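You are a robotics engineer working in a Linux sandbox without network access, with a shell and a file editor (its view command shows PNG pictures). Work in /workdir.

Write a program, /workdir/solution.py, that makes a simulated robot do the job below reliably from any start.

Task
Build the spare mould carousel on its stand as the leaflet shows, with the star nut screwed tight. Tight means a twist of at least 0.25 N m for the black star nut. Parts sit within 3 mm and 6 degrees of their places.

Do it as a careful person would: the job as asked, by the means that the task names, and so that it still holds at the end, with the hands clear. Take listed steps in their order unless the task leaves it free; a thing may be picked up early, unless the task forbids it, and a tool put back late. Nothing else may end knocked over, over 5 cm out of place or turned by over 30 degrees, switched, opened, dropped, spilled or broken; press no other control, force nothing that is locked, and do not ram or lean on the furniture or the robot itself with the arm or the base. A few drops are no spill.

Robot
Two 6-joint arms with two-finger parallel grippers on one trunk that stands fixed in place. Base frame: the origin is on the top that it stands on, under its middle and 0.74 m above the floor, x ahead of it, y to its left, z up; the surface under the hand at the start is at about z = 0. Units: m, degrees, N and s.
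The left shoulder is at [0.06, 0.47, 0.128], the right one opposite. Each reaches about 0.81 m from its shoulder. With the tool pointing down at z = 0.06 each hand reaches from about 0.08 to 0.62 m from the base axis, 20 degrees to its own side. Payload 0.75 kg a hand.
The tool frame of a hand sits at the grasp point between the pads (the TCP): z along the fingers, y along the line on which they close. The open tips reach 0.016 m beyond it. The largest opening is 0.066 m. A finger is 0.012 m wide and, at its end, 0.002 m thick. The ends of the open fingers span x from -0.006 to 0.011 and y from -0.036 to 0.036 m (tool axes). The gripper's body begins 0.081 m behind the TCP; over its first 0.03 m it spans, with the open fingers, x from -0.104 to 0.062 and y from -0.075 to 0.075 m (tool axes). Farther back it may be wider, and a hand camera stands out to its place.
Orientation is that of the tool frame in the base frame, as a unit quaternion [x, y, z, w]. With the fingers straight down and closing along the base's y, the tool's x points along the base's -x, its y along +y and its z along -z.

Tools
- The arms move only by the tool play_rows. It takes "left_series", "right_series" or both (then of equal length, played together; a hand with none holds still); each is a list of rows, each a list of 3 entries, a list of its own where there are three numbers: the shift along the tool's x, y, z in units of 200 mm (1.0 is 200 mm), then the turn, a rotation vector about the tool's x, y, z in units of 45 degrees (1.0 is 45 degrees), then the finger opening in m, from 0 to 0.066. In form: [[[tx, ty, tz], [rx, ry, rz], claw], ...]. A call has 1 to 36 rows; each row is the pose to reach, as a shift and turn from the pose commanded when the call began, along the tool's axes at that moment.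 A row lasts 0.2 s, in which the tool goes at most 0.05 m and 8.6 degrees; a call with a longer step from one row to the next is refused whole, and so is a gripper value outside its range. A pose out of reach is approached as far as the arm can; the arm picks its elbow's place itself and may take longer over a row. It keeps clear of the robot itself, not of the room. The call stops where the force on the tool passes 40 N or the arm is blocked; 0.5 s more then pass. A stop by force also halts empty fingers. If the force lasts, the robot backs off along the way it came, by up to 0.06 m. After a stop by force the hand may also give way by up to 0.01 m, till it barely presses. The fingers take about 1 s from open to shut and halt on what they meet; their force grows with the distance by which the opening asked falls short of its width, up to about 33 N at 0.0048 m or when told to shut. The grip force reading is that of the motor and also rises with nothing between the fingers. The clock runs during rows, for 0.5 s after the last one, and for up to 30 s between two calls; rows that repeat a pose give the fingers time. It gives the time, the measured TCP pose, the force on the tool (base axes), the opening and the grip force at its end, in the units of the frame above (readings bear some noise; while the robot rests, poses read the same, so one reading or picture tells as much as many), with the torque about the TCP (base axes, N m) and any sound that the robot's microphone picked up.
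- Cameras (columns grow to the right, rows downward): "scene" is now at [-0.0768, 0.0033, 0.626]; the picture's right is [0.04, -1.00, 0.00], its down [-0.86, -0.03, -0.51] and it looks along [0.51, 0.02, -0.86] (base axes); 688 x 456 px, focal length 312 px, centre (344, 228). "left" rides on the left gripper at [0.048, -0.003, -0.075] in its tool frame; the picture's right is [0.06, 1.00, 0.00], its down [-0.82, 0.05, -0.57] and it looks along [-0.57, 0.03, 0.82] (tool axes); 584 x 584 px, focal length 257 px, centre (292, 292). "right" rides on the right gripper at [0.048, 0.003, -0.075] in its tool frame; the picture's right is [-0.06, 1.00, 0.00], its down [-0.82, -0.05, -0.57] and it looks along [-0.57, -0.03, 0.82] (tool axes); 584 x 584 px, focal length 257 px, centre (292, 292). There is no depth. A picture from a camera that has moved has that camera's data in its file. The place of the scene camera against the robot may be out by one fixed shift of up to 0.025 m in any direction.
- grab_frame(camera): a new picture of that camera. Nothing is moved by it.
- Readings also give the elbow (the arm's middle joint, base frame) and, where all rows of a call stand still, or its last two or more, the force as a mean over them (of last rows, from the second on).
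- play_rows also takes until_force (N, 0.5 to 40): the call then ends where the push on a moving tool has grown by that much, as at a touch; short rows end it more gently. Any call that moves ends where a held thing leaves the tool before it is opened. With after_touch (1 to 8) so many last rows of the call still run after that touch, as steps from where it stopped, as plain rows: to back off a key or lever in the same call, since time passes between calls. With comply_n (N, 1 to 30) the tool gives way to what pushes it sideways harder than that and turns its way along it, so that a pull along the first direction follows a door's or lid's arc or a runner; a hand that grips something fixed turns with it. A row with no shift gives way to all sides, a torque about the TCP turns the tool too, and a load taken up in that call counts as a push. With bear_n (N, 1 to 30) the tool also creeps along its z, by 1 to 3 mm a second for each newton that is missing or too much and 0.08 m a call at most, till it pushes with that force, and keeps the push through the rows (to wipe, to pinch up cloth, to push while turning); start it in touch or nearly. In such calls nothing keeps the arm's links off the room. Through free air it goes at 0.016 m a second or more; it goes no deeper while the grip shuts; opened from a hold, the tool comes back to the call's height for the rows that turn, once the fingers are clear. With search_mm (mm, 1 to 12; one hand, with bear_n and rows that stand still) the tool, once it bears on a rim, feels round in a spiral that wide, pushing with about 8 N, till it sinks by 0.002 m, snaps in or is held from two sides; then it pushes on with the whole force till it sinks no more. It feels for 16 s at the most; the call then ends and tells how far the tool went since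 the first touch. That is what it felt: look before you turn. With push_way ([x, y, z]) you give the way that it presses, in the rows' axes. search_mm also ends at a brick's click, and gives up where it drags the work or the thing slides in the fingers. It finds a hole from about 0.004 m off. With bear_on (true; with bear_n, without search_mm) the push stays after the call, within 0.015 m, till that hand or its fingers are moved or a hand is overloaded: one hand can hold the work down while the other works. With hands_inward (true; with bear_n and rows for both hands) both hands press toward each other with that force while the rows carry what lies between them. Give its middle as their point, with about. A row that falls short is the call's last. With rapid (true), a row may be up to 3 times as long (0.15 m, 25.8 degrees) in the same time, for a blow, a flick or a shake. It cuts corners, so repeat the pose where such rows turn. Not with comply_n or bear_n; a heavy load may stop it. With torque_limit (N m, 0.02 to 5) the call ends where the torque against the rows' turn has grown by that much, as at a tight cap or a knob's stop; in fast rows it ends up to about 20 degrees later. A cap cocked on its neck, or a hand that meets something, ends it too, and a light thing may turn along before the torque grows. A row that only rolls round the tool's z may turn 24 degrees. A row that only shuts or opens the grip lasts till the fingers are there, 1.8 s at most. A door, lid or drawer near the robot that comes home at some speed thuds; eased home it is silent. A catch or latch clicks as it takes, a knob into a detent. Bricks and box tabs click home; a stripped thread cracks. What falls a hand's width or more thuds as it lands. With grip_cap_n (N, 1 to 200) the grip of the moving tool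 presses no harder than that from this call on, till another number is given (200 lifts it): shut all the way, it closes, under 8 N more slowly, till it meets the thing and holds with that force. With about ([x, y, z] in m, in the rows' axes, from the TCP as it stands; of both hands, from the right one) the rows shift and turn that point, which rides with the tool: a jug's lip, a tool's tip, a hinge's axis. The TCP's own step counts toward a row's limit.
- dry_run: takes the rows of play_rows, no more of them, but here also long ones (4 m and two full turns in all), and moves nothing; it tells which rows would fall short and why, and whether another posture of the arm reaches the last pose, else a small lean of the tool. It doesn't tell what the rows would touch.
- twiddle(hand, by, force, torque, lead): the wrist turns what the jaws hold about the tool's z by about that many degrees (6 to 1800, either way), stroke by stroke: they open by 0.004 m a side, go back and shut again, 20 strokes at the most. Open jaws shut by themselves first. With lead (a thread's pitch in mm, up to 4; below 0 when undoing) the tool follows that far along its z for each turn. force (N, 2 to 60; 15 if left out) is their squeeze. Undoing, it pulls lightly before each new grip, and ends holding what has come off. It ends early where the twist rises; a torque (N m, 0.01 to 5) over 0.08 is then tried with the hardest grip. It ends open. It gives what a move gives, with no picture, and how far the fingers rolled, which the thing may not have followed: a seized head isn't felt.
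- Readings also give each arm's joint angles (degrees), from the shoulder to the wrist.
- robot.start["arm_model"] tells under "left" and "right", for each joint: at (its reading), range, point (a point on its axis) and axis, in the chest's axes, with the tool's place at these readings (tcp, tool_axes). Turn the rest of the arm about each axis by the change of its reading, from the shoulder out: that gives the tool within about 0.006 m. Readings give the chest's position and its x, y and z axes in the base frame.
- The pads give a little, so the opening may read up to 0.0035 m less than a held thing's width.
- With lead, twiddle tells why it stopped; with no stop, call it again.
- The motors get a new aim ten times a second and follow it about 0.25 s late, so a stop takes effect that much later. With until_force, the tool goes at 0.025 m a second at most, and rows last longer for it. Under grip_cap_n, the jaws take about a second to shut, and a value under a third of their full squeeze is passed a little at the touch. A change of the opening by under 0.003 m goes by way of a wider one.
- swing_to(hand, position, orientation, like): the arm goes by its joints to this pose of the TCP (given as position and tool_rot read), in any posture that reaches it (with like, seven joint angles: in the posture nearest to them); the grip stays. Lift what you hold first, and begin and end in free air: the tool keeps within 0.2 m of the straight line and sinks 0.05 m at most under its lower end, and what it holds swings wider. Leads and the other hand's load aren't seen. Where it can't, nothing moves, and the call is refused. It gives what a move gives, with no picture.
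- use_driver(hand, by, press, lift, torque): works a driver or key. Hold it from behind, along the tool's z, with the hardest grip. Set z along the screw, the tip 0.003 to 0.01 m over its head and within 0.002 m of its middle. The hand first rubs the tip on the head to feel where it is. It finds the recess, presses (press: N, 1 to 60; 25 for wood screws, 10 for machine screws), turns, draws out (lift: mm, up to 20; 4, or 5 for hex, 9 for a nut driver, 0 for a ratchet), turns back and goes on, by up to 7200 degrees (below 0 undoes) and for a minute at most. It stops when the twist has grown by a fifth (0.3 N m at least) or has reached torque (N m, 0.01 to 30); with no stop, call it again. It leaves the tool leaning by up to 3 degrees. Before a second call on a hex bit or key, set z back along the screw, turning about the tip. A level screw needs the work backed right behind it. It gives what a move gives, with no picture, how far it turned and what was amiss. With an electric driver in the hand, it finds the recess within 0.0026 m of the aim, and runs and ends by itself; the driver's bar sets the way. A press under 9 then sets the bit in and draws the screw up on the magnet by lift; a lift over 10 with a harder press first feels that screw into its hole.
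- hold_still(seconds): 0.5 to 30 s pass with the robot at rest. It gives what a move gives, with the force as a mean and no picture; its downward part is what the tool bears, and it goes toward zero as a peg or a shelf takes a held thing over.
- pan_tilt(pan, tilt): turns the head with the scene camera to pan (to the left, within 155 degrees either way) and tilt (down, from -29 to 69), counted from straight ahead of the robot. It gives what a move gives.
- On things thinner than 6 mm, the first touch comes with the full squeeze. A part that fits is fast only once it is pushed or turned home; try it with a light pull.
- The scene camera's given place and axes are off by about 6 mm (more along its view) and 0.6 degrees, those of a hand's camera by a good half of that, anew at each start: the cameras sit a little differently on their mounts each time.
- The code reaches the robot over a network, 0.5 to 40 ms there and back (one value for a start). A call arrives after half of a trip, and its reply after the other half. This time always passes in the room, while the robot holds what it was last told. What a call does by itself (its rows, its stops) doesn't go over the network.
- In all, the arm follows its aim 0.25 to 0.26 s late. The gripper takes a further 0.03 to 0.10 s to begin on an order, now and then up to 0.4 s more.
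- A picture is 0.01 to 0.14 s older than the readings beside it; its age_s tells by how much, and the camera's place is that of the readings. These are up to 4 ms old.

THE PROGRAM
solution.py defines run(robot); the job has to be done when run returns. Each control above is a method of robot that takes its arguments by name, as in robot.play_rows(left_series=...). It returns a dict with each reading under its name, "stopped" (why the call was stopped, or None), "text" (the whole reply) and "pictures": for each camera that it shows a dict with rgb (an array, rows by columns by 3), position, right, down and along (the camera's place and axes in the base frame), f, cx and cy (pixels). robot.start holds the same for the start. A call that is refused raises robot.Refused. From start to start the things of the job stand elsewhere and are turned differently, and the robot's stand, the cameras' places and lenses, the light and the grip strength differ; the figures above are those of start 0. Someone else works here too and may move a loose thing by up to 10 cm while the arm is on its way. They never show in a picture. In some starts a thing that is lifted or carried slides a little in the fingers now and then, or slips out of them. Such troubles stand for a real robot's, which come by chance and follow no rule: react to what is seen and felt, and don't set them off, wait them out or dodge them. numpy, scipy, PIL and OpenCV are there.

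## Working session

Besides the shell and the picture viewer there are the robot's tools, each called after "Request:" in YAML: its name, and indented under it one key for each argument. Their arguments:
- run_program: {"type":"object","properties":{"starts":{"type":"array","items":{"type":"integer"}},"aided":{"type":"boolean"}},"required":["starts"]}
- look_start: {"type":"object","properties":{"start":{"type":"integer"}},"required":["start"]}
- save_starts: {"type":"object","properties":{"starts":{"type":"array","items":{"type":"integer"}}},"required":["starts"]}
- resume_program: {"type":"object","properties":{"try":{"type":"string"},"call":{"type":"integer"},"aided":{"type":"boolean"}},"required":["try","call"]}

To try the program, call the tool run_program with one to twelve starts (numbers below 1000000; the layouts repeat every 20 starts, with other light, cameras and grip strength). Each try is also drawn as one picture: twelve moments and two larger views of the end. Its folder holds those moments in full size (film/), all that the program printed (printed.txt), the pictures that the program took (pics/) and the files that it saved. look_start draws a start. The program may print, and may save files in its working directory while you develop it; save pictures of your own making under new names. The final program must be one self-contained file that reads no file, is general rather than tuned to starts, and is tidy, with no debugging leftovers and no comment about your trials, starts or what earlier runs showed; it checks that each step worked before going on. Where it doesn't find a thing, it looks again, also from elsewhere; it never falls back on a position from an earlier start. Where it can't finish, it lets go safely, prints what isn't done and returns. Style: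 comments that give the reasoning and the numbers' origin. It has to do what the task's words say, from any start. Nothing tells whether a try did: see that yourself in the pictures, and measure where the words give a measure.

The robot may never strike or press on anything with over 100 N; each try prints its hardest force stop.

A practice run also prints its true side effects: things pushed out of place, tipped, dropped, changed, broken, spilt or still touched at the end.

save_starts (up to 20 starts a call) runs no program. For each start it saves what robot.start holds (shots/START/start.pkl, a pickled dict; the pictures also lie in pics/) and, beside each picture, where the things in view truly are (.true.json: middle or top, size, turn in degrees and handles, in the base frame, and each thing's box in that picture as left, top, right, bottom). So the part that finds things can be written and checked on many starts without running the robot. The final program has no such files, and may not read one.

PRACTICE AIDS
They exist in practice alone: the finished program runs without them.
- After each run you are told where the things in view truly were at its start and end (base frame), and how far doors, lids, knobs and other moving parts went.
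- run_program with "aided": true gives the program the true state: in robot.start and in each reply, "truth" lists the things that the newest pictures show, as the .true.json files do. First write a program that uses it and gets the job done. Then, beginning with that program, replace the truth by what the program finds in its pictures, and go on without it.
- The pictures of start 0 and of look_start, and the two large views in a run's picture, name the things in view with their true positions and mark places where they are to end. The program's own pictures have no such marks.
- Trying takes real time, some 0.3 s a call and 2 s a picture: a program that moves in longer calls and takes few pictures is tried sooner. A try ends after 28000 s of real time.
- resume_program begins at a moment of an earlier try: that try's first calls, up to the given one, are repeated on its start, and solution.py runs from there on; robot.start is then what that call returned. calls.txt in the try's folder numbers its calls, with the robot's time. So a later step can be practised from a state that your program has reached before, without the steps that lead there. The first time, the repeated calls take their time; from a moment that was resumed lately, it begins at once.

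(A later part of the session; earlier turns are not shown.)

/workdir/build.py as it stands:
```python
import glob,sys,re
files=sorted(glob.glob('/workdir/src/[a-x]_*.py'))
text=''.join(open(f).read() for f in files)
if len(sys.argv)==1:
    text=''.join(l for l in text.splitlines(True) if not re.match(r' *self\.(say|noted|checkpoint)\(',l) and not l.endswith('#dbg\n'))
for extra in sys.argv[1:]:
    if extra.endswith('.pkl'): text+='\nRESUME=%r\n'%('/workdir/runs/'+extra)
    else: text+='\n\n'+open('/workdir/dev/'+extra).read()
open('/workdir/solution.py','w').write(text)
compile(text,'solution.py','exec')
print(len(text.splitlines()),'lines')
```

View /workdir/runs/024_start165/film.png

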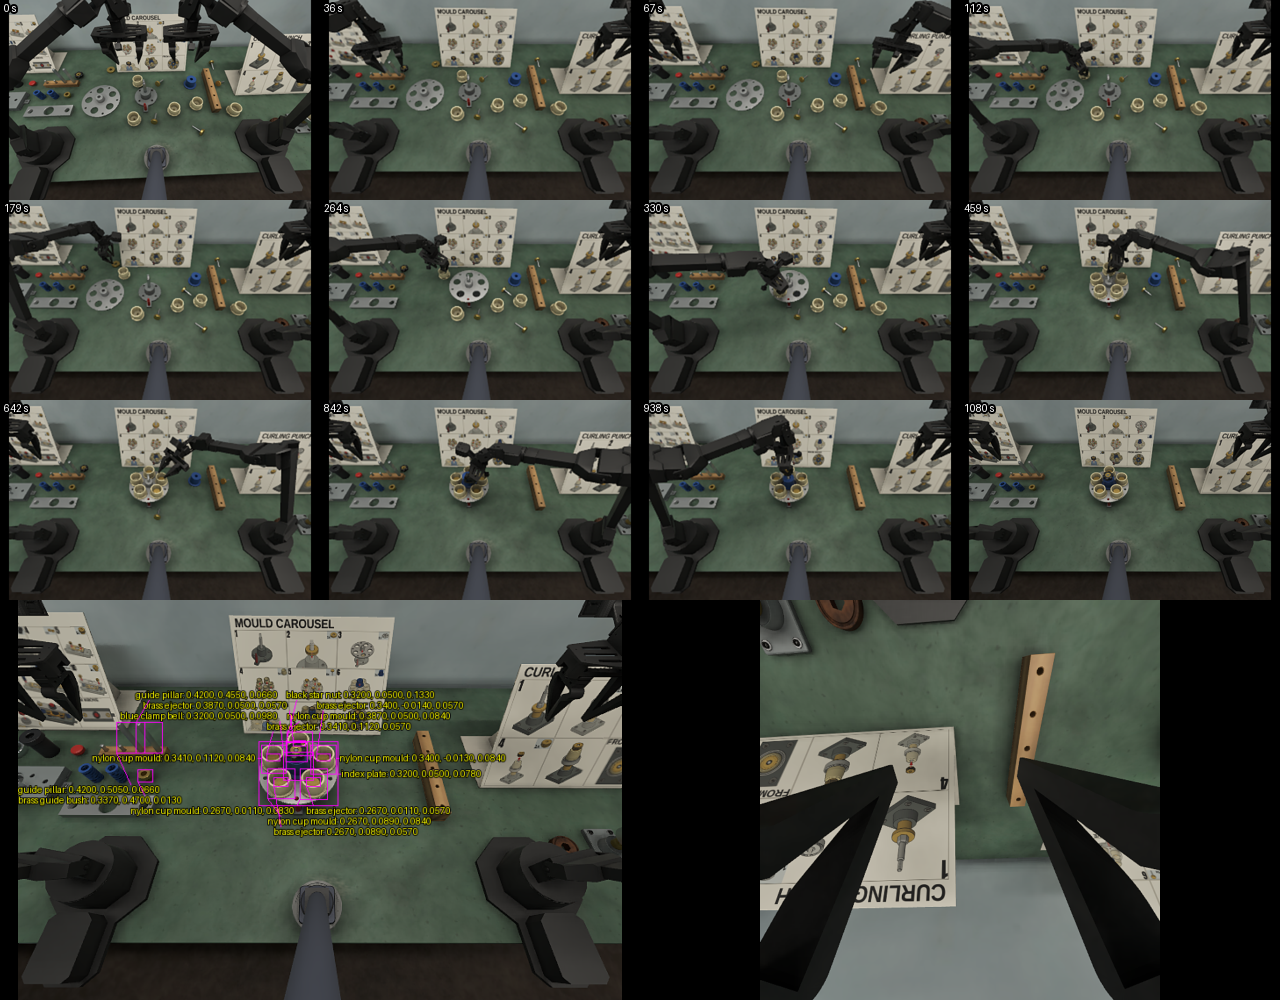

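```bash
cd /workdir && cat src/b_shapes.py src/f_plan.py
```

```text
# ---------------------------------------------------------------------------------------------------------------------
# The shapes of the things. Their sizes (mm) were measured by fitting these models to close pictures from many sides.
# ---------------------------------------------------------------------------------------------------------------------

class Shape:
    """A thing made of tubes along its z, with z = 0 at the end that faces down in the finished carousel.

    tubes: (colour, inner radius, outer radius, bottom, top[, x, y])   its matter
    rims:  (radius, z[, x, y])                                         circles that show as edges
    walls: (radius, bottom, top[, x, y])                               cylinders whose sides show as edges
    holes: (radius, x, y)                                              holes through all the tubes
    mark:  (colour, radius, x, y, z)                                   a patch of colour by which it is found
    rests: the ways in which it may lie on the bench, each as a stack of poses all round
    period: the turn after which it looks the same, 0 for a round thing
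    shade: how far edges of brightness count beside edges of colour; highlights make false ones on polished metal
    """

    def __init__(self, name, tubes, rims, mark, walls=(), holes=(), rests=(), upright=True, period=0, shade=1.0):
        def table(rows, width):
            return np.array([tuple(r) + (0,) * (width - len(r)) for r in rows], float).reshape(-1, width) * MM

        self.name, self.period, self.shade = name, period, shade
        self.mark = mark[0], mark[1] * MM, np.array(mark[2:]) * MM
        self.rests = [turn('z', np.arange(0, period or 1, 6))] * upright + list(rests)
        self.tubes = table([t[1:] for t in tubes], 6)
        self.rims, self.walls, self.holes = table(rims, 4), table(walls, 5), table(holes, 3)
        self.height = self.tubes[:, 3].max()
        self.radius = (self.tubes[:, 1] + length(self.tubes[:, 4:])).max()
        self.middle = np.array([0, 0, self.height / 2])
        self.reach = np.hypot(self.radius, self.height / 2)
        skin, colours = [], []
        for (colour, *_), (inner, outer, low, high, x, y) in zip(tubes, self.tubes):
            rings = [(inner + (outer - inner) * k, z) for k in (0.3, 0.7) for z in (low, high)]
            rings += [(outer, z) for z in np.linspace(low, high, int((high - low) / 0.01) + 3)[1:-1]]
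            points = np.vstack([circle(r, 6 + int(r / 0.003), z) + [x, y, 0] for r, z in rings])
            points = points[(self.distance(points) > -0.3 * MM) & ~self.in_hole(points, -2 * MM)]
            skin.append(points)
            colours += [colour] * len(points)
        self.skin, self.colours = np.vstack(skin), np.array(colours)
        self.hull = np.vstack([circle(r, 8 + int(r / 0.002), z) + [x, y, 0] for _, r, low, high, x, y in self.tubes
                               for z in np.linspace(low, high, int((high - low) / 0.012) + 2)])
        self.blocks = np.array([np.vstack([circle(r, 20, z) + [x, y, 0] for z in (low, high)])
                                for _, r, low, high, x, y in self.tubes])

    def in_hole(self, points, margin=0.0):
        return (length(points[:, None, :2] - self.holes[:, 1:]) < self.holes[:, 0] - margin).any(1)

    def distance(self, points):
        """From each point to the thing, below 0 inside it."""
        out = np.inf
        for inner, outer, low, high, x, y in self.tubes:
            r = np.hypot(points[..., 0] - x, points[..., 1] - y)
            across = np.maximum(r - outer, inner - r) if inner else r - outer
            along = np.maximum(low - points[..., 2], points[..., 2] - high)
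            out = np.minimum(out, np.hypot(np.maximum(across, 0), np.maximum(along, 0))
                             + np.minimum(np.maximum(across, along), 0))
        return out

    def hides(self, points, eye, margin=0.4 * MM):
        """Which points lie behind the thing, seen from the eye. The margin keeps its own edges in sight."""
        ray = eye - points
        rise = np.where(abs(ray[:, 2]) < 1e-9, 1e-9, ray[:, 2])
        hidden = np.zeros(len(points), bool)
        for inner, outer, low, high, x, y in self.tubes:
            a, b = np.sort(np.clip([(z - points[:, 2]) / rise for z in (low + margin, high - margin)], 0, 1), 0)
            foot, run = points[:, :2] - [x, y], ray[:, :2]
            nearest = np.clip(-(foot * run).sum(1) / ((run * run).sum(1) + 1e-12), a, b)
            ra, rb, rn = (length(foot + t[:, None] * run) for t in (a, b, nearest))
            hit = (b > a) & (rn < outer - margin) & (np.maximum(ra, rb) > inner + (margin if inner else 0))
            if len(self.holes):
                hit &= ~np.all([self.in_hole(points + t[:, None] * ray, -margin) for t in (a, b)], 0)
            hidden |= hit
        return hidden

    def outline(self, eye, pitch):
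        """Points on its edges, about a pitch apart, and the edges' directions there; hidden ones are among them."""
        points, ways = [], []
        for r, z, x, y in self.rims:
            ring = circle(1, int(np.clip(2 * np.pi * r / pitch, 10, 150)))
            points.append(ring * r + [x, y, z])
            ways.append(np.cross(UP, ring))
        for r, low, high, x, y in self.walls:
            n = int(np.clip((high - low) / pitch, 2, 40))
            heights = low + (high - low) * (np.arange(n) + 0.5) / n
            aside = np.arccos(min(1, r / max(np.hypot(eye[0] - x, eye[1] - y), 1e-9)))
            for a in np.arctan2(eye[1] - y, eye[0] - x) + np.array([aside, -aside]):
                points.append(lattice([x + r * np.cos(a)], [y + r * np.sin(a)], heights))
                ways.append(np.tile(UP, (n, 1)))
        return np.vstack(points), np.vstack(ways)


class Bar:
    """A box that stands on the bench. It answers to the same questions as a Shape."""
    period, shade = 180, 0.5

    def __init__(self, name, colour, size):
        self.name, self.rests = name, [turn('z', np.arange(0, 180, 4))]
        self.half = np.array(size) * MM / 2
        self.height, self.radius, self.middle = 2 * self.half[2], length(self.half[:2]), self.half * UP
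        self.reach, self.mark = length(self.half), (colour, self.half[0], self.middle)
        self.skin = lattice(np.linspace(-0.95, 0.95, 24), [-0.6, 0.6], [1]) * self.half + self.middle
        self.colours = np.array([colour] * len(self.skin))
        self.hull = lattice(np.linspace(-1, 1, 24), [-1, 1], [-1, 1]) * self.half + self.middle
        self.blocks = np.array([self.hull[4 * k:4 * k + 8] for k in range(23)])

    def distance(self, points):
        out = abs(points - self.middle) - self.half
        return length(np.maximum(out, 0)) + np.minimum(out.max(-1), 0)

    def hides(self, points, eye, margin=0.4 * MM):
        ray = eye - points
        ray = np.where(abs(ray) < 1e-9, 1e-9, ray)
        a, b = np.sort([(self.middle + s * (self.half - margin) - points) / ray for s in (-1, 1)], 0)
        return np.maximum(a.max(1), 0) < np.minimum(b.min(1), 1)

    def outline(self, eye, pitch):
        points, ways = [], []
        for k in range(3):
            n = int(np.clip(2 * self.half[k] / pitch, 3, 50))
            axes = [(2 * np.arange(n) + 1) / n - 1 if i == k else [-1, 1] for i in range(3)]
            points.append(lattice(*axes) * self.half + self.middle)
            ways.append(np.tile(np.eye(3)[k], (4 * n, 1)))
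        return np.vstack(points), np.vstack(ways)


def lying(tilt, height, lift):
    """Resting poses all round: the axis leans by tilt, and its point at this height is lift (mm) over the bench."""
    return shift(z=lift * MM) @ turn('z', np.arange(0, 360, 15)) @ turn('y', tilt) @ shift(z=-height * MM)


def overturned(height):
    return shift(z=np.array([height * MM])) @ turn('y', 180)


CUP_SEATS = circle(66.2, 5)[:, :2]            # the plate's large holes
PIN_SEATS = circle(85.4, 5, first=36)[:, :2]  # its small holes; the stand's pin is as far from the post, on its -x
PIN = tuple(PIN_SEATS[2])
LOBES = circle(15.35, 6)[:, :2]

STAND = Shape('stand',
              tubes=[('grey', 0, 61.5, 0, 11), ('grey', 0, 27.8, 11, 49.6), ('grey', 0, 8, 49.6, 117),
                     ('', 0, 4.8, 117, 142), ('red', 0, 6.9, 10, 57.2, *PIN), ('red', 0, 3.9, 57, 73, *PIN),
                     ('', 0, 13, 0, 11, *PIN), ('', 0, 13, 0, 11, -68, 0)],
              rims=[(62, 0), (62, 8.9), (27.9, 11.9), (25.8, 49.8), (8, 50.2), (8, 117), (4, 142), (6.9, 57.2, *PIN),
                    (6.9, 11.5, *PIN)],
              walls=[(27.9, 12, 49), (8, 50, 117), (4.8, 122, 141), (6.9, 12, 57, *PIN), (3.9, 57, 68, *PIN)],
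              mark=('red', 9, *PIN, 40), period=360)
RING = Shape('thrust ring', tubes=[('brass', 8.4, 24.7, 0, 10)], rims=[(24.7, 10), (9.5, 10), (24.8, 0.3), (8.45, 1.3)],
             mark=('yellow', 25, 0, 0, 8), shade=0.5)
PLATE = Shape('index plate', tubes=[('grey', 8, 100, 0, 6.9), ('grey', 8, 20, 6.9, 37)],
              rims=[(99.9, 6.9), (18.05, 37), (8.3, 37), (20, 6.9)] + [(19.5, 6.9, *c) for c in CUP_SEATS]
              + [(5.8, 6.9, *c) for c in PIN_SEATS],
              walls=[(20, 7, 36)], holes=[(19.5, *c) for c in CUP_SEATS] + [(5.8, *c) for c in PIN_SEATS],
              mark=('grey', 100, 0, 0, 7), period=72)
CUP = Shape('cup mould', tubes=[('cream', 4, 18, 0, 7), ('cream', 4, 33, 7.3, 12.5), ('cream', 4, 27.7, 12.5, 17),
                                ('cream', 23.1, 27.7, 17, 47)],
            rims=[(27.1, 47), (23.1, 47), (33, 12.5), (33, 7.5), (17.8, 17), (6.9, 17), (18, 0)],
            walls=[(28, 13, 46)], mark=('cream', 33, 0, 0, 24), rests=[overturned(47), lying(99, 23.5, 31)])
EJECTOR = Shape('ejector', tubes=[('steel', 0, 3.9, 0, 51), ('brass', 0, 16.2, 51, 60)],
                rims=[(15.9, 60), (16.2, 50.9)], walls=[(16.4, 52, 59), (3.9, 5, 51)], mark=('yellow', 14, 0, 0, 55.5),
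                rests=[lying(76.3, 55.5, 16.8), lying(90, 55.5, 16.2), lying(17, 55.5, 53), overturned(60)],
                upright=False, shade=0.06)
BELL = Shape('clamp bell', tubes=[('blue', 21, 36.6, 0, 5.3), ('blue', 21, 27, 5.3, 38), ('blue', 8.4, 27, 38, 49.6)],
             rims=[(27, 49.6), (8.4, 49.6), (36.6, 5.3), (36.6, 0), (27, 5.3), (21, 0)], walls=[(27, 5.3, 49.6)],
             mark=('blue', 33, 0, 0, 25), rests=[overturned(49.6), lying(102, 25, 31.5)])
NUT = Shape('star nut', tubes=[('brass', 6, 13, 0, 20), ('black', 13, 19.3, 3.5, 18.9)]
            + [('black', 0, 8.75, 3.5, 18.4, *c) for c in LOBES],
            rims=[(13, 20), (6.1, 18.9)] + [(8.75, 18.4, *c) for c in LOBES], mark=('yellow', 13, 0, 0, 20), period=60)
# Another kit on the bench has a bush whose flange is as wide as an ejector's head. Its bore tells them apart.
BUSH = Shape('guide bush', tubes=[('brass', 8, 16, 17, 25), ('', 8, 12, 0, 17)], rims=[(16, 25), (8, 25)],
             mark=('yellow', 16, 0, 0, 25), shade=0.5)
RACK = Bar('rack', 'wood', (272, 34, 44))


# ---------------------------------------------------------------------------------------------------------------------
# Planning
# ---------------------------------------------------------------------------------------------------------------------

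PAD = np.array([3, 0, 16.5]) * MM  # the middle of the fingertips in the tool frame
PLAYS = (7 * MM, 3.5 * MM)         # the gap between each open finger and the part: as a rule, and in tight places


def gripper_balls():
    """The gripper as balls (x, y, z, radius): one finger, with y counted from its pad, and the body."""
    finger = []
    for z in np.array([15.5, 11, 5, -2, -10, -20, -32, -46, -62]) * MM:
        x0, x1, y0, y1 = (np.interp(-z, -FINGER[:, 0], column) for column in FINGER.T[1:])
        r = (y1 - y0) / 2
        finger += [(x, y0 + r, z, r) for x in np.linspace(x0 + r, x1 - r, 3)]
    body = [(x, y, -95, 15) for x in (-9, 9) for y in np.linspace(-62, 62, 8)]    # the fingers' rail
    body += [(53, 0, -90, 16), (32, 0, -96, 14), (-28, 0, -95, 16), (-52, 0, -112, 18)]  # the hand camera, brackets
    body += [(x, y, z, 19) for x in (-80, -102) for y in (-9, 9) for z in (-118, -138)]  # the unused depth camera
    body += [(0, 0, z, 34) for z in (-130, -165, -200)]                           # the wrist
    return np.array(finger), np.array(body) * MM


FINGER_BALLS, BODY_BALLS = gripper_balls()
FOREARM_BALLS = MM * np.array([(x, 0, 0, r) for x, r in
                               ((50, 45), (100, 30), (140, 25), (180, 25), (220, 32), (260, 35))])
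# The zone round its own foot that an arm's controller keeps the gripper out of, as dry_run shows it.
FOOT = Shape('foot', tubes=[('', 0, 57, 0, 140), ('', 0, 113, 0, 86)], rims=[], mark=('', 0, 0, 0, 0))


def gripper(opening):
    finger = FINGER_BALLS + [0, opening / 2, 0, 0]
    return np.vstack([finger, finger * [1, -1, 1, 1], BODY_BALLS])


def lowest(tools, opening):
    """The height of the gripper's lowest point."""
    balls = gripper(opening)
    return (carry(tools, balls[:, :3])[..., 2] - balls[:, 3]).min(-1)


class Grip:
    """A way to hold a part: across its axis at this height and width (mm), the fingertips a bite beyond the axis.

    With a tilt the tool leans by that much from the axis; above 0 its camera is on the low side, where it sees most.
    With a roll of 90 degrees the jaws close along the axis. final: the part can be put into the carousel so.
    hover: how far before the grasp the hand stops to look
    """

    def __init__(self, height, width, bite, tilt, cost=0.0, centre=PAD[0], roll=0, final=True, hover=0.045):
        self.width, self.tilt, self.cost, self.final, self.hover = width * MM, tilt, cost, final, hover
        self.pose = shift(z=height * MM) @ pointing(0, tilt) @ turn('z', roll) @ shift(-centre, 0, bite * MM - PAD[2])


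def grips(height, width, bite, tilts, best=15, cost=0.0, **more):
    return [Grip(height, width, bite, t, cost + min(((t - best) / 45) ** 2, 4), **more) for t in tilts]


UPRIGHT_TILTS = (-15, 0, 15, 30)
LYING_TILTS = (-45, 45, 60, 90, -90, 120, 135)
SIDE_TILTS = (77, 100, 128, -77, -100, -128)
# Where the bench allows, the bites are deep enough to still hold a part that has slid by 7 mm.
GRIPS = {
    RING: grips(6, 49.5, 3.5, (0, 12, 25), best=20),
    PLATE: grips(24, 40, 9, (0, 15, 25), best=5),
    CUP: grips(35, 56, 9, UPRIGHT_TILTS + LYING_TILTS) + grips(2.5, 36, 2, (180, 165, -165), final=False),
    # By the head's rim; in tight places also by the stem, or by the head's faces, to bring it into the open.
    EJECTOR: grips(55.5, 32.4, 11, (0, 20, 35, 45, 55, 65, 77, 90, 105, -55, -77), best=40)
    + grips(55.5, 32.4, 5, (20, 35, 45, 55, 65, 77, 90, 105, 120, -35, -45, -55, -77, -105), best=40, cost=1.5)
    + [g for height, bite in ((36, 8), (27, 6), (18, 4))
       for g in grips(height, 7.8, bite, SIDE_TILTS, best=90, cost=3.5 - bite / 6, final=False)]
    + [Grip(55.5, 9, -5.5, 90, 2, roll=roll, final=False) for roll in (90, -90)],
    BELL: grips(41, 54, 9, UPRIGHT_TILTS + LYING_TILTS, best=5) + grips(32, 54, 4, (120,), final=False),
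    NUT: [Grip(11, 45, 6, 0, centre=0)] + grips(11, 45, 5, (20, 45, 90, 135, 180), cost=2, final=False),
}
SCREWING = Grip(11, 45, 6, 0, centre=0, hover=0.028)  # high on the post, the arm is near the end of its reach


class Seat:
    """Where a part is to go. It comes down its own axis, and the heights count from its final pose.

    entry: where it hangs clear of everything for a last look
    gates: where it meets a rim on which it may catch, highest first
    drop: where it is let go
    base: the thing that it goes on or in
    """

    def __init__(self, T, entry, gates=(), drop=0.0, base=None):
        self.T, self.entry, self.gates, self.drop, self.base = T, entry, gates, drop, base


def level(T):
    """A round thing's pose, turned about its axis till its y is level."""
    across = np.cross(UP, T[:3, 2])
    if length(across) < 0.1:
        return T
    across /= length(across)
    return pose(np.stack([np.cross(across, T[:3, 2]), across, T[:3, 2]], 1), T[:3, 3])


class Planner:
    """Finds postures and ways among the things on the map, given as a list of (shape, pose), and the clutter."""

    def __init__(self, world, solids):
        self.world, self.solids = world, solids

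    def distance(self, points, reach):
        """From each point to the nearest obstacle but the bench; exact up to the reach."""
        flat = points.reshape(-1, 3)
        out = self.world.clutter.distance(flat) - 2 * MM
        for shape, T in self.solids:
            offset = flat - carry(T, shape.middle[None])
            near = np.flatnonzero(np.einsum('ij,ij->i', offset, offset) < (shape.reach + reach) ** 2)
            out[near] = np.minimum(out[near], shape.distance(carry(inverse(T), flat[near])))
        return out.reshape(points.shape[:-1])

    def room(self, arm, tools, opening):
        """The room of gripper and forearm at each pose: 0 where they may touch something, 1 and more with plenty."""
        balls = gripper(opening)
        centres = carry(tools, balls[:, :3])
        # The fingertips are placed to a millimetre; farther back, errors of the map and of the tilt add up.
        least, plenty = (np.interp(-balls[:, 2], [0, 0.08], ends) * MM for ends in ([0.5, 3], [8, 22]))
        over_bench = centres[..., 2] + 6 * MM * (balls[:, 2] > 0)  # the tips may go right down to it
        gaps = np.minimum(self.distance(centres, 0.06), over_bench) - balls[:, 3]
        own = (FOOT.distance(centres - arm.shoulder * [1, 1, 0]) - balls[:, 3] - 6 * MM) / (15 * MM)
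        forearm = carry(arm.links(np.nan_to_num(arm.backward(tools)))[1], FOREARM_BALLS[:, :3])
        beside = (self.distance(forearm, 0.08) - FOREARM_BALLS[:, 3] - 5 * MM) / (25 * MM)
        room = np.concatenate([(gaps - least) / plenty, own, beside], -1).min(-1)
        return np.where(lowest(tools, opening) > 0, room, -1)

    def costs(self, arm, tools, opening):
        """The cost of each short way, given as poses of the tool along the last axis but two."""
        out = np.full(tools.shape[:-3], np.inf)
        chosen = tools[..., 0, 2, 2] < -0.35  # the fingers point at least 20 degrees down
        q = arm.backward(tools[chosen])
        steady = abs(np.diff(q, axis=-2)).max((-1, -2)) < 40
        out[chosen] = np.where(steady, arm.strain(q).max(-1), np.inf)
        chosen = np.isfinite(out)
        if chosen.any():
            room = np.minimum(self.room(arm, tools[chosen], opening).min(-1), 1)
            out[chosen] += np.where(room > 0, 4 * (1 - room) ** 2, np.inf)
        return out

    @staticmethod
    def turns(shape):
        """The turns about a part's axis at which it may be gripped. The nut's hollows take the pads."""
        return turn('z', {PLATE: np.arange(0, 360, 6), NUT: np.arange(0, 360, 60)}.get(shape, np.arange(0, 360, 15)))

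    def picks(self, arm, shape, poses, grip, play=PLAYS[0]):
        """The tool's poses and their costs for gripping a part at each of these poses from each side."""
        tools = poses[:, None] @ self.turns(shape) @ grip.pose
        ways = [tools @ shift(z=-back) for back in (0, grip.hover / 3, grip.hover)]
        ways.append(shift(z=0.9 * grip.hover) @ tools)
        costs = self.costs(arm, np.stack(ways, 2), min(OPEN, grip.width + 2 * play))
        return tools, costs + grip.cost + 0.5 * (tools[..., 2, 1] / 0.5) ** 2  # the jaws had best close level

    def places(self, arm, shape, seats, in_part, width, turns=None):
        """The same for setting it on each of these seats, turned each way, with the tool at this pose in its frame."""
        turns = self.turns(shape) if turns is None else turns
        poses = np.array([shift(z=s.drop) @ s.T for s in seats])[:, None] @ turns
        heights = np.array([np.linspace(0, s.entry - s.drop, 4) for s in seats])
        tools = poses @ in_part
        return tools, self.costs(arm, shift(z=heights[:, None]) @ tools[:, :, None], min(OPEN, width + 8 * MM))

    def room_at(self, arm, q):
        """The room in each posture, for the hand as it is now and for what it holds."""
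        tools = arm.tool_at(q)
        room = self.room(arm, tools, arm.opening)
        if arm.part:
            hull = carry(tools @ arm.in_hand, arm.part.hull)
            room = np.minimum(room, np.minimum(self.distance(hull, 0.03), hull[..., 2]).min(1) / 0.02)
        return room

    def column(self, arm, q):
        """Postures from this one upwards, 25 mm apart. They veer off what is near, and in where the reach ends."""
        postures, asides = [q], np.vstack([circle(0, 1), circle(0.01, 8), circle(0.025, 8)])
        for _ in np.arange(arm.tool_at(q)[2, 3] + 0.025, 0.38, 0.025):
            up = arm.joints_for(pose(at=asides + 0.025 * UP) @ arm.tool_at(postures[-1]))
            costs = np.where(abs(up - postures[-1]).max(1) < 25, arm.strain(up) / 2 + 20 * length(asides), np.inf)
            costs -= 2 * np.minimum(self.room_at(arm, np.nan_to_num(up)), 1)
            # Leaning back always lifts.
            postures.append(up[costs.argmin()] if np.isfinite(costs.min()) else postures[-1] - [0, 2.7, 0, 0, 0, 0])
        return np.array(postures)

    def way(self, arm, goal, least=0.0):
        """Joint angles from here to the goal, no higher than it takes to have room: a part may slip."""
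        end = arm.joints_for(goal)
        if not np.isfinite(end).all():
            raise Trouble(f'the {arm.name} arm does not reach that far')
        columns = [self.column(arm, q) for q in (arm.read, end)]
        ways = []
        for spared in range(max(map(len, columns)) - 1, -1, -1):
            up, down = (c[:max(1, len(c) - spared)] for c in columns)
            corners = np.vstack([up, down[::-1]])
            q = np.vstack([np.linspace(a, b, 2 + int(abs(b - a).max() / 2.5))[1:]
                           for a, b in zip(corners, corners[1:])])
            room, tips = self.room_at(arm, q), arm.tool_at(q)[:, :3, 3]
            # Near its ends a way cannot have more room than they have.
            wanted = np.minimum(1, np.minimum(*(room[k] - 0.15 + length(tips - tips[k]) / 0.12 for k in (0, -1))))
            if not ((room < least) & (room < wanted)).any():
                ways.append((np.maximum(wanted - room, 0).max(), q))
                if ways[-1][0] == 0:
                    break
        if not ways:
            raise Trouble('there is no free way')
        return min(ways, key=lambda way: way[0])[1]
```

```bash
cd /workdir && cat src/c_view.py; sed -n 282,297p src/g_job.py
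```

```text
# ---------------------------------------------------------------------------------------------------------------------
# Pictures
# ---------------------------------------------------------------------------------------------------------------------

# One finger in the tool frame (mm), y counted from its pad: (z, least x, most x, inner y, outer y), tip first.
FINGER = np.array([(16.5, -2, 9, 0, 2), (0, -8, 12, 1.5, 9.5), (-20, -16, 17, 3.5, 19), (-38, -24, 30, 5, 27),
                   (-50, -30, 32, 5, 28), (-81, -24, 24, 6, 28)]) * MM


class View:
    """A picture, its camera's pose, and the maps of colours and edges that are made from it."""

    def __init__(self, picture, bench=None):
        self.arm, self.joints, self.load, self.opening, self.tool = None, None, 0.0, None, None
        self.held = []  # the shape and the pose of what the hands hold
        self.step = np.zeros(6)  # by which the camera's pose is off in this picture alone
        self.f = picture['f']
        self.centre = np.array([picture['cx'], picture['cy']]) - 0.5  # pixel indices count from a pixel's middle
        axes = np.stack([picture['right'], picture['down'], picture['along']], 1)
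        self.given = self.T = pose(Rotation.from_matrix(axes).as_matrix(), picture['position'])
        self.rgb = picture['rgb']
        self.size = np.array(self.rgb.shape[1::-1])
        self.fingers = np.zeros(self.rgb.shape[:2], bool)
        rgb = cv2.GaussianBlur(self.rgb.astype(np.float32), (0, 0), 0.7)

        # The green bench mat is the reference that takes out each camera's brightness and colour cast. A camera's
        # first picture is a wide one, in which most of what is greenish is the mat; later ones start from that.
        logs = np.log(rgb + 4)
        some = logs[::3, ::3].reshape(-1, 3)
        if bench is None:
            bench = np.median(some[(some @ [-0.5, 1, -0.5] > 0.1) & (some[:, 1] > 3.8)], 0)
        for _ in range(3):
            off = some - bench
            mat = (np.hypot(off[:, 0] - off[:, 1], off[:, 2] - off[:, 1]) < 0.08) & (abs(off[:, 1]) < 0.5)
            bench = np.median(some[mat], 0) if mat.mean() > 0.1 else bench
        self.bench = bench
        logs -= self.bench
        light, red, blue = logs[..., 1], logs[..., 0] - logs[..., 1], logs[..., 2] - logs[..., 1]
        # In these terms the mat is at (0, 0), and all that is grey or white at about (0.18, 0.16).
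        self.colour = {
            'bench': (np.hypot(red, blue) < 0.11) & (light < 0.5) & (light > -0.8),
            'grey': (np.hypot(red - 0.17, blue - 0.165) < 0.085) & (light > -0.75),
            'cream': (red > 0.15) & (red < 0.34) & (blue < 0.055) & (blue > np.minimum(0.2 * light - 0.27, -0.1)),
            'yellow': (red > 0.1) & (red < 0.26 - 0.4 * blue) & (blue < np.clip(0.15 * light - 0.19, -0.22, -0.08)),
            'wood': (red > 0.33) & (red > 0.24 - 0.4 * blue) & (red < 0.8) & (blue < 0.02),
            'red': (red > 0.62) & (blue > -0.15),
            'blue': (blue > 0.3) & (red < 0.12),
            'black': (light < -0.35) & (np.hypot(red, blue) > 0.09) & (abs(blue - 0.1) < 0.2) & (red < 0.45),
        }
        self.colour['brass'] = self.colour['yellow'] | (rgb.max(2) > 235)  # mirroring the lamp, it glares white
        # A thin polished stem blurs with what is behind it.
        self.colour['steel'] = ndimage.binary_dilation((np.hypot(red - 0.17, blue - 0.165) < 0.115) & (light > -0.6))
        # Brightness, green against purple, yellow against blue: grey things and highlights show only in the first.
        r, g, b = np.moveaxis(rgb / np.exp(self.bench + [0.18, 0, 0.16]).astype(np.float32), 2, 0) * 85
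        self.planes = np.dstack([(r + g + b) / 1.7, 2.2 * g - 1.1 * (r + b), 1.1 * (r - b)])
        self.grains = {}

    def hold(self, arm):
        """Note that the camera rides on this arm, and blank what its fingers cover."""
        self.arm, self.joints, self.load, self.opening = arm, arm.read.copy(), arm.load, arm.opening
        self.place()
        if arm.part:
            self.held = [(arm.part, self.tool @ arm.in_hand)]
        mask = np.zeros(self.rgb.shape[:2], np.uint8)
        for side in (1, -1):
            corners = [[(x, side * (self.opening / 2 + y), z) for x in (x0, x1) for y in (y0, y1)]
                       for z, x0, x1, y0, y1 in FINGER]
            for lower, upper in zip(corners, corners[1:]):
                points = carry(inverse(arm.mount), np.array(lower + upper))
                points[:, 2] = np.maximum(points[:, 2], 4 * MM)
                cv2.fillConvexPoly(mask, cv2.convexHull(self.pixels(points).round().astype(np.int32)), 1)
        self.fingers = cv2.dilate(mask, np.ones((5, 5), np.uint8)) > 0

    def place(self):
        """Take the camera's pose from its arm's present calibration."""
        self.T = self.given @ nudge(self.step)
        if self.arm:
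            self.T = self.arm.forward(self.arm.true(self.joints, self.load)) @ self.arm.mount @ nudge(self.step)
            self.tool = self.T @ inverse(self.arm.mount)

    def fade(self):
        """Free the memory of the maps; the calibration needs only the camera's pose."""
        self.rgb = self.planes = self.colour = self.grains = self.fingers = None

    def pixels(self, points):
        """Of points in the camera's frame."""
        return points[..., :2] / np.maximum(points[..., 2:], 1e-3) * self.f + self.centre

    def project(self, points):
        return self.pixels(carry(inverse(self.T), points))

    def inside(self, uv, border=3):
        return ((uv > border) & (uv < self.size - 1 - border)).all(-1)

    def at(self, image, uv):
        u, v = np.moveaxis(np.clip(uv + 0.5, 0, self.size - 1).astype(int), -1, 0)
        return image[v, u]

    def shows(self, points, others=()):
        """Which points are in the picture and hidden neither by the fingers nor by the other things."""
        uv = self.project(points)
        covered = self.at(self.fingers, uv)
        if self.arm:  # the camera sits between the fingers, so they cannot hide what they hold
            covered &= abs(carry(inverse(self.tool), points)[:, 1]) > self.opening / 2 + 1.5 * MM
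        good = self.inside(uv) & ~covered
        for shape, T in others:
            back = inverse(T)
            good &= ~shape.hides(carry(back, points), carry(back, self.T[None, :3, 3])[0], -0.7 * MM)
        return good

    def edges(self, shape, T, pitch=3):
        """The edges that a thing turns to the camera. Those that run towards it blur into corners and are left out."""
        eye = (inverse(T) @ self.T)[:3, 3]
        points, ways = shape.outline(eye, pitch * length(eye - shape.middle) / self.f)
        keep = ~shape.hides(points, eye) & (abs(angle(ways, eye - points) - 90) < 65)
        return points[keep], ways[keep]

    def outline(self, shape, T, others=(), pitch=3):
        """The visible edge points of a thing (in its own frame), their pixels and the edges' normals there."""
        points, ways = self.edges(shape, T, pitch)
        keep = self.shows(carry(T, points), others)
        points, ways = points[keep], ways[keep]
        uv = self.project(carry(T, points))
        along = self.project(carry(T, points + 1e-4 * ways)) - uv
        return points, uv, along[:, ::-1] * [1, -1] / (length(along)[:, None] + 1e-12)

    def skin(self, shape, T, others=()):
        """The visible points of a thing's surface, and the colours that they should have."""
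        points = carry(T, shape.skin)
        keep = ~shape.hides(shape.skin, (inverse(T) @ self.T)[:3, 3]) & self.shows(points, others)
        return points[keep], shape.colours[keep]

    def cover(self, solids, grow):
        """For each pixel how far away the far side of the thing there is; 0 where there is none."""
        depths = np.zeros(self.rgb.shape[:2], np.float32)
        for shape, T in solids:
            for block in carry(inverse(self.T) @ T, shape.blocks.reshape(-1, 3)).reshape(shape.blocks.shape):
                if block[:, 2].min() > 0.01:
                    corners = cv2.convexHull(self.pixels(block).round().astype(np.int32))
                    cv2.fillConvexPoly(depths, corners, float(block[:, 2].max()))
        return cv2.dilate(depths, np.ones((2 * grow + 1,) * 2, np.uint8))

    def colour_match(self, uv, colours):
        """The share of pixels with the right colour; each colour counts alike, however small its patch."""
        shares = [self.at(self.colour[c], uv[..., colours == c, :]).mean(-1) for c in sorted(set(colours) - {''})]
        return np.mean(shares, 0) if shares else np.zeros(uv.shape[:-2])

    def shade(self, shape, T):
        """Highlights mislead only from near by, where they stand apart from the true edges, and not under the hand."""
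        held = self.held and length(carry(inverse(self.tool) @ T, shape.middle[None])[0] - UP * 0.02) < 0.04
        near = length(T[:3, 3] - self.T[:3, 3]) < 0.9 * MM * self.f
        return shape.shade if near and not held else max(shape.shade, 0.45)

    def grain(self, shade):
        """How clearly an edge runs at each pixel, as the cosine and sine of twice its normal's angle."""
        if shade not in self.grains:
            planes = self.planes * np.float32([shade, 1, 1])
            gx, gy = cv2.Sobel(planes, cv2.CV_32F, 1, 0) / 8, cv2.Sobel(planes, cv2.CV_32F, 0, 1) / 8
            xx, xy, yy = (cv2.GaussianBlur(m.sum(2), (0, 0), 1.0) for m in (gx * gx, gx * gy, gy * gy))
            self.grains[shade] = np.dstack([xx - yy, 2 * xy]) / (xx + yy + 10)[..., None]  # 10: above the noise
        return self.grains[shade]

    def edge_match(self, uv, normals, shade):
        double = np.stack([normals[:, 0] ** 2 - normals[:, 1] ** 2, 2 * normals[:, 0] * normals[:, 1]], 1)
        return (self.at(self.grain(shade), uv) * double).sum(-1).mean(-1)

    def profiles(self, uv, normals, reach):
        """The picture along each normal in half pixels, averaged over three pixels along the edge."""
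        steps = span(reach + 1, 0.5)
        total = 0
        for aside in (-1, 0, 1):
            at = np.float32((uv + aside * normals[:, ::-1] * [1, -1])[:, None] + steps[:, None] * normals[:, None])
            total = total + cv2.remap(self.planes, at, None, cv2.INTER_CUBIC, borderMode=cv2.BORDER_REPLICATE)
        return total / 3, steps


def peaks(slope, steps, reach):
    """For each row of slopes the place and the height of its best peak; strong and near ones are preferred."""
    left, mid, right = slope[:, :-2], slope[:, 1:-1], slope[:, 2:]
    merit = ((mid >= left) & (mid > right)) * np.sqrt(np.maximum(mid, 0)) * np.exp(-(steps[1:-1] / reach) ** 2)
    i, j = np.arange(len(slope)), merit.argmax(1)
    a, b, c = left[i, j], mid[i, j], right[i, j]
    between = np.clip(0.25 * (a - c) / np.minimum(a - 2 * b + c, -1e-6), -0.25, 0.25)
    return steps[1:-1][j] + between, np.where(merit.max(1) > 0, b, 0)


def improved(x, miss, slope, weight, prior):
    """One Gauss-Newton step towards the least weighted misses; the prior holds x near 0."""
    return x - np.linalg.solve(slope.T @ (slope * weight[:, None]) + prior, slope.T @ (weight * miss) + prior @ x)


class Sighting:
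    """A thing's pose as one picture gives it.

    seen: the pose in the camera's frame, which stays true when the calibration changes
    root: turns a small step in the thing's own frame into multiples of the sighting's uncertainty
    edges, colours: the shares of its visible outline and surface that the picture bears out
    shown: the share of its outline that is in sight
    """

    def __init__(self, view, shape, T, information, edges, colours, shown):
        self.view, self.shape, self.seen = view, shape, inverse(view.T) @ T
        self.edges, self.colours, self.shown, self.miss = edges, colours, shown, 0.0
        # However sharp the picture, the models are good to 0.2 degrees and 0.15 mm only.
        floor = np.diag(np.r_[np.radians([0.2] * 3), [0.15 * MM] * 3] ** 2)
        values, vectors = np.linalg.eigh(information @ np.linalg.inv(np.eye(6) + floor @ information))
        self.root = (vectors * np.sqrt(np.maximum(values, 0))).T
        self.merit, self.good = edges + 0.5 * colours, edges > 0.45 and colours > 0.3 and edges + colours > 1
        self.range = length(self.middle - view.T[:3, 3])

    @property
    def T(self):
        return self.view.T @ self.seen

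    @property
    def middle(self):
        return carry(self.T, self.shape.middle[None])[0]


def best_shift(view, shape, T, shifts, others=()):
    """Of the shifted poses the one that agrees best with the picture's edges and colours, after its score."""
    points, _, normals = view.outline(shape, T, others, pitch=4)
    if len(points) < 10:
        return -1.0, T
    skin, colours = view.skin(shape, T, others)
    score = view.edge_match(view.project(carry(T, points)[None] + shifts[:, None]), normals, view.shade(shape, T))
    score = score + 0.6 * view.colour_match(view.project(skin[None] + shifts[:, None]), colours)
    return score.max(), pose(at=shifts[score.argmax()]) @ T


def fit(view, shape, T, others=(), slack=(10, 10, 10, 0.02, 0.02, 0.02), about=None, reaches=(5, 3.5, 2.5, 2, 2)):
    """Move a pose till the thing's outline lies on the picture's edges; None if too little of it shows.

    slack is how far the pose may be out beforehand, in degrees and m along the axes of the pose 'about'.
    """
    about = pose(at=carry(T, shape.middle[None])[0]) if about is None else about
    prior = np.diag(1 / np.r_[np.radians(slack[:3]), slack[3:]] ** 2)
    local, moved = inverse(about) @ T, np.zeros(6)
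    probes, shade = nudge(np.eye(6) * 1e-5), view.shade(shape, T)
    faint = min(3.5, 1.5 + 5 * shade)  # the least slope of an edge; the mat's own grain is mostly one of brightness
    for reach in reaches:
        points, uv, normals = view.outline(shape, T, others)
        if len(points) < 12:
            return None
        profile, steps = view.profiles(uv, normals, reach)
        off, strength = peaks(length((profile[:, 2:] - profile[:, :-2]) * [shade, 1, 1]), steps[1:-1], reach)
        found, trust = uv + off[:, None] * normals, np.clip((strength / faint - 0.55) / 3, 0, 1)

        def misses(poses):
            return ((view.project(carry(poses, points)) - found) * normals).sum(-1)

        for _ in range(3):
            miss = misses(T)
            slope = ((misses(about @ nudge(moved + np.eye(6) * 1e-5) @ local) - miss) / 1e-5).T
            # Neighbouring points err alike, so each counts as if it were good to 1.5 px only.
            weight = trust / (1 + (miss / (0.25 * reach)) ** 2) / 1.5 ** 2
            moved = improved(moved, miss, slope, weight, prior)
            T = about @ nudge(moved) @ local
    miss = misses(T)
    slope = ((misses(T @ probes) - miss) / 1e-5).T
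    skin, colours = view.skin(shape, T, others)
    pixel = length(about[:3, 3] - view.T[:3, 3]) / view.f
    hits = (abs(miss) < max(1, 0.7 * MM / pixel)) & (strength > faint)  # the models leave out bevels of that size
    return Sighting(view, shape, T, slope.T @ (slope * weight[:, None]), hits.mean(),
                    float(view.colour_match(view.project(skin), colours)), len(points) / len(view.edges(shape, T)[0]))


def best_fit(view, shape, starts, shifts, others=(), tries=3, allowed=lambda T: True, **limits):
    """The best sighting from among these poses, each with any of the shifts."""
    rough = sorted((best_shift(view, shape, T, shifts, others) for T in starts), key=lambda r: -r[0])
    fits = [fit(view, shape, T, others, **limits) for score, T in rough[:tries] if score > 0.15]
    return max((s for s in fits if s and allowed(s.T)), key=lambda s: s.merit, default=None)


def find_mount(view, arm):
    """The camera's true place on the gripper, from the edges of the dark fingers in its picture.

    The mount is off by about 2.5 mm and 0.25 degrees. That matters most, since each grasp is aimed from this camera.
    """
    tip_near, tip_far, root_far, root_near = np.array([(8.35, 0.47, 17.24), (-1.52, 0, 16.03), (-23.03, 6.05, -43.0),
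                                                       (13.89, 14.4, -12.0)]) * MM + [0, arm.opening / 2, 0]
    points, ways, outward = [], [], []
    for a, b, shares, sign in ((tip_near, tip_far, np.linspace(0.25, 0.75, 4), 1),
                               (tip_far, root_far, np.linspace(0.05, 0.85, 24), 1),
                               (tip_near, root_near, np.linspace(0.08, 0.9, 20), -1)):
        for side in (1, -1):
            points.append((a + shares[:, None] * (b - a)) * [1, side, 1])
            ways.append(np.tile((b - a) * [1, side, 1], (len(shares), 1)))
            outward += [sign * side] * len(shares)
    points, ways, outward = np.vstack(points), np.vstack(ways), np.array(outward)[:, None]
    prior = np.diag(1 / np.r_[np.radians([0.25] * 3), [2.5 * MM] * 3] ** 2)
    step = np.zeros(6)

    def pixels(steps, of=points):
        return view.pixels(carry(inverse(arm.mount @ nudge(steps)), of))

    for reach in (40, 30, 20, 12, 8, 5, 4):
        uv = pixels(step)
        along = pixels(step, points + 1e-3 * ways) - uv
        normals = along[:, ::-1] * [-1, 1] * outward / length(along)[:, None]
        profile, steps = view.profiles(uv, normals, reach)
        light = profile[..., 0]
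        dark = np.roll(light, 6, 1)[:, 1:-1] < 80  # 3 px inside the edge; the mat reads 134
        rise = light[:, 2:] - light[:, :-2]
        off, strength = peaks(np.minimum(rise, 17) * dark + 0.05 * rise, steps[1:-1], reach)
        found = uv + off[:, None] * normals
        for _ in range(3):
            miss = ((pixels(step) - found) * normals).sum(1)
            slope = ((((pixels(step + np.eye(6) * 1e-5) - found) * normals).sum(-1) - miss) / 1e-5).T
            weight = np.clip(strength / 13, 0, 1) ** 2 / (1 + (miss / (0.15 * reach)) ** 2)
            step = improved(step, miss, slope, weight, prior)
    return arm.mount @ nudge(step)
        merit = np.where(room > 0.012, np.minimum(room, 0.05) - 0.03 * length(points - near), -np.inf)
        if rests is None and shape is EJECTOR:
            rests = shape.rests[0][::3]
        elif rests is None:
            rests = np.vstack([pose()[None]] + [r[::3] for r in shape.rests[1:] if len(r) > 1])
        stops = []
        for _ in range(10):
            if np.isfinite(merit.max()):
                spot = points[merit.argmax()]
                poses = pose(at=(spot - carry(rests, shape.middle[None])[:, 0]) * [1, 1, 0]) @ rests
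                stops += [Seat(T, 0.03, drop=0.5 * MM) for T in poses]
                merit[length(points - spot) < 0.09] = -np.inf
        if not stops:
            raise Trouble(f'there is no room for the {shape.name}')
        return stops
```

```bash
cd /workdir && python3 build.py && (python3 -m pyflakes solution.py || true) && grep -n "say(\|noted(\|checkpoint\|dbg\|traceback\|truth\|open(\|\bK\b\|missed" solution.py; awk 'length>120' solution.py; md5sum solution.py; cp solution.py dev/final_a.py
```

```text
2089 lines
2e7376477086553d4791af4f86638df0  solution.py
python3.13: No module named pyflakes
```

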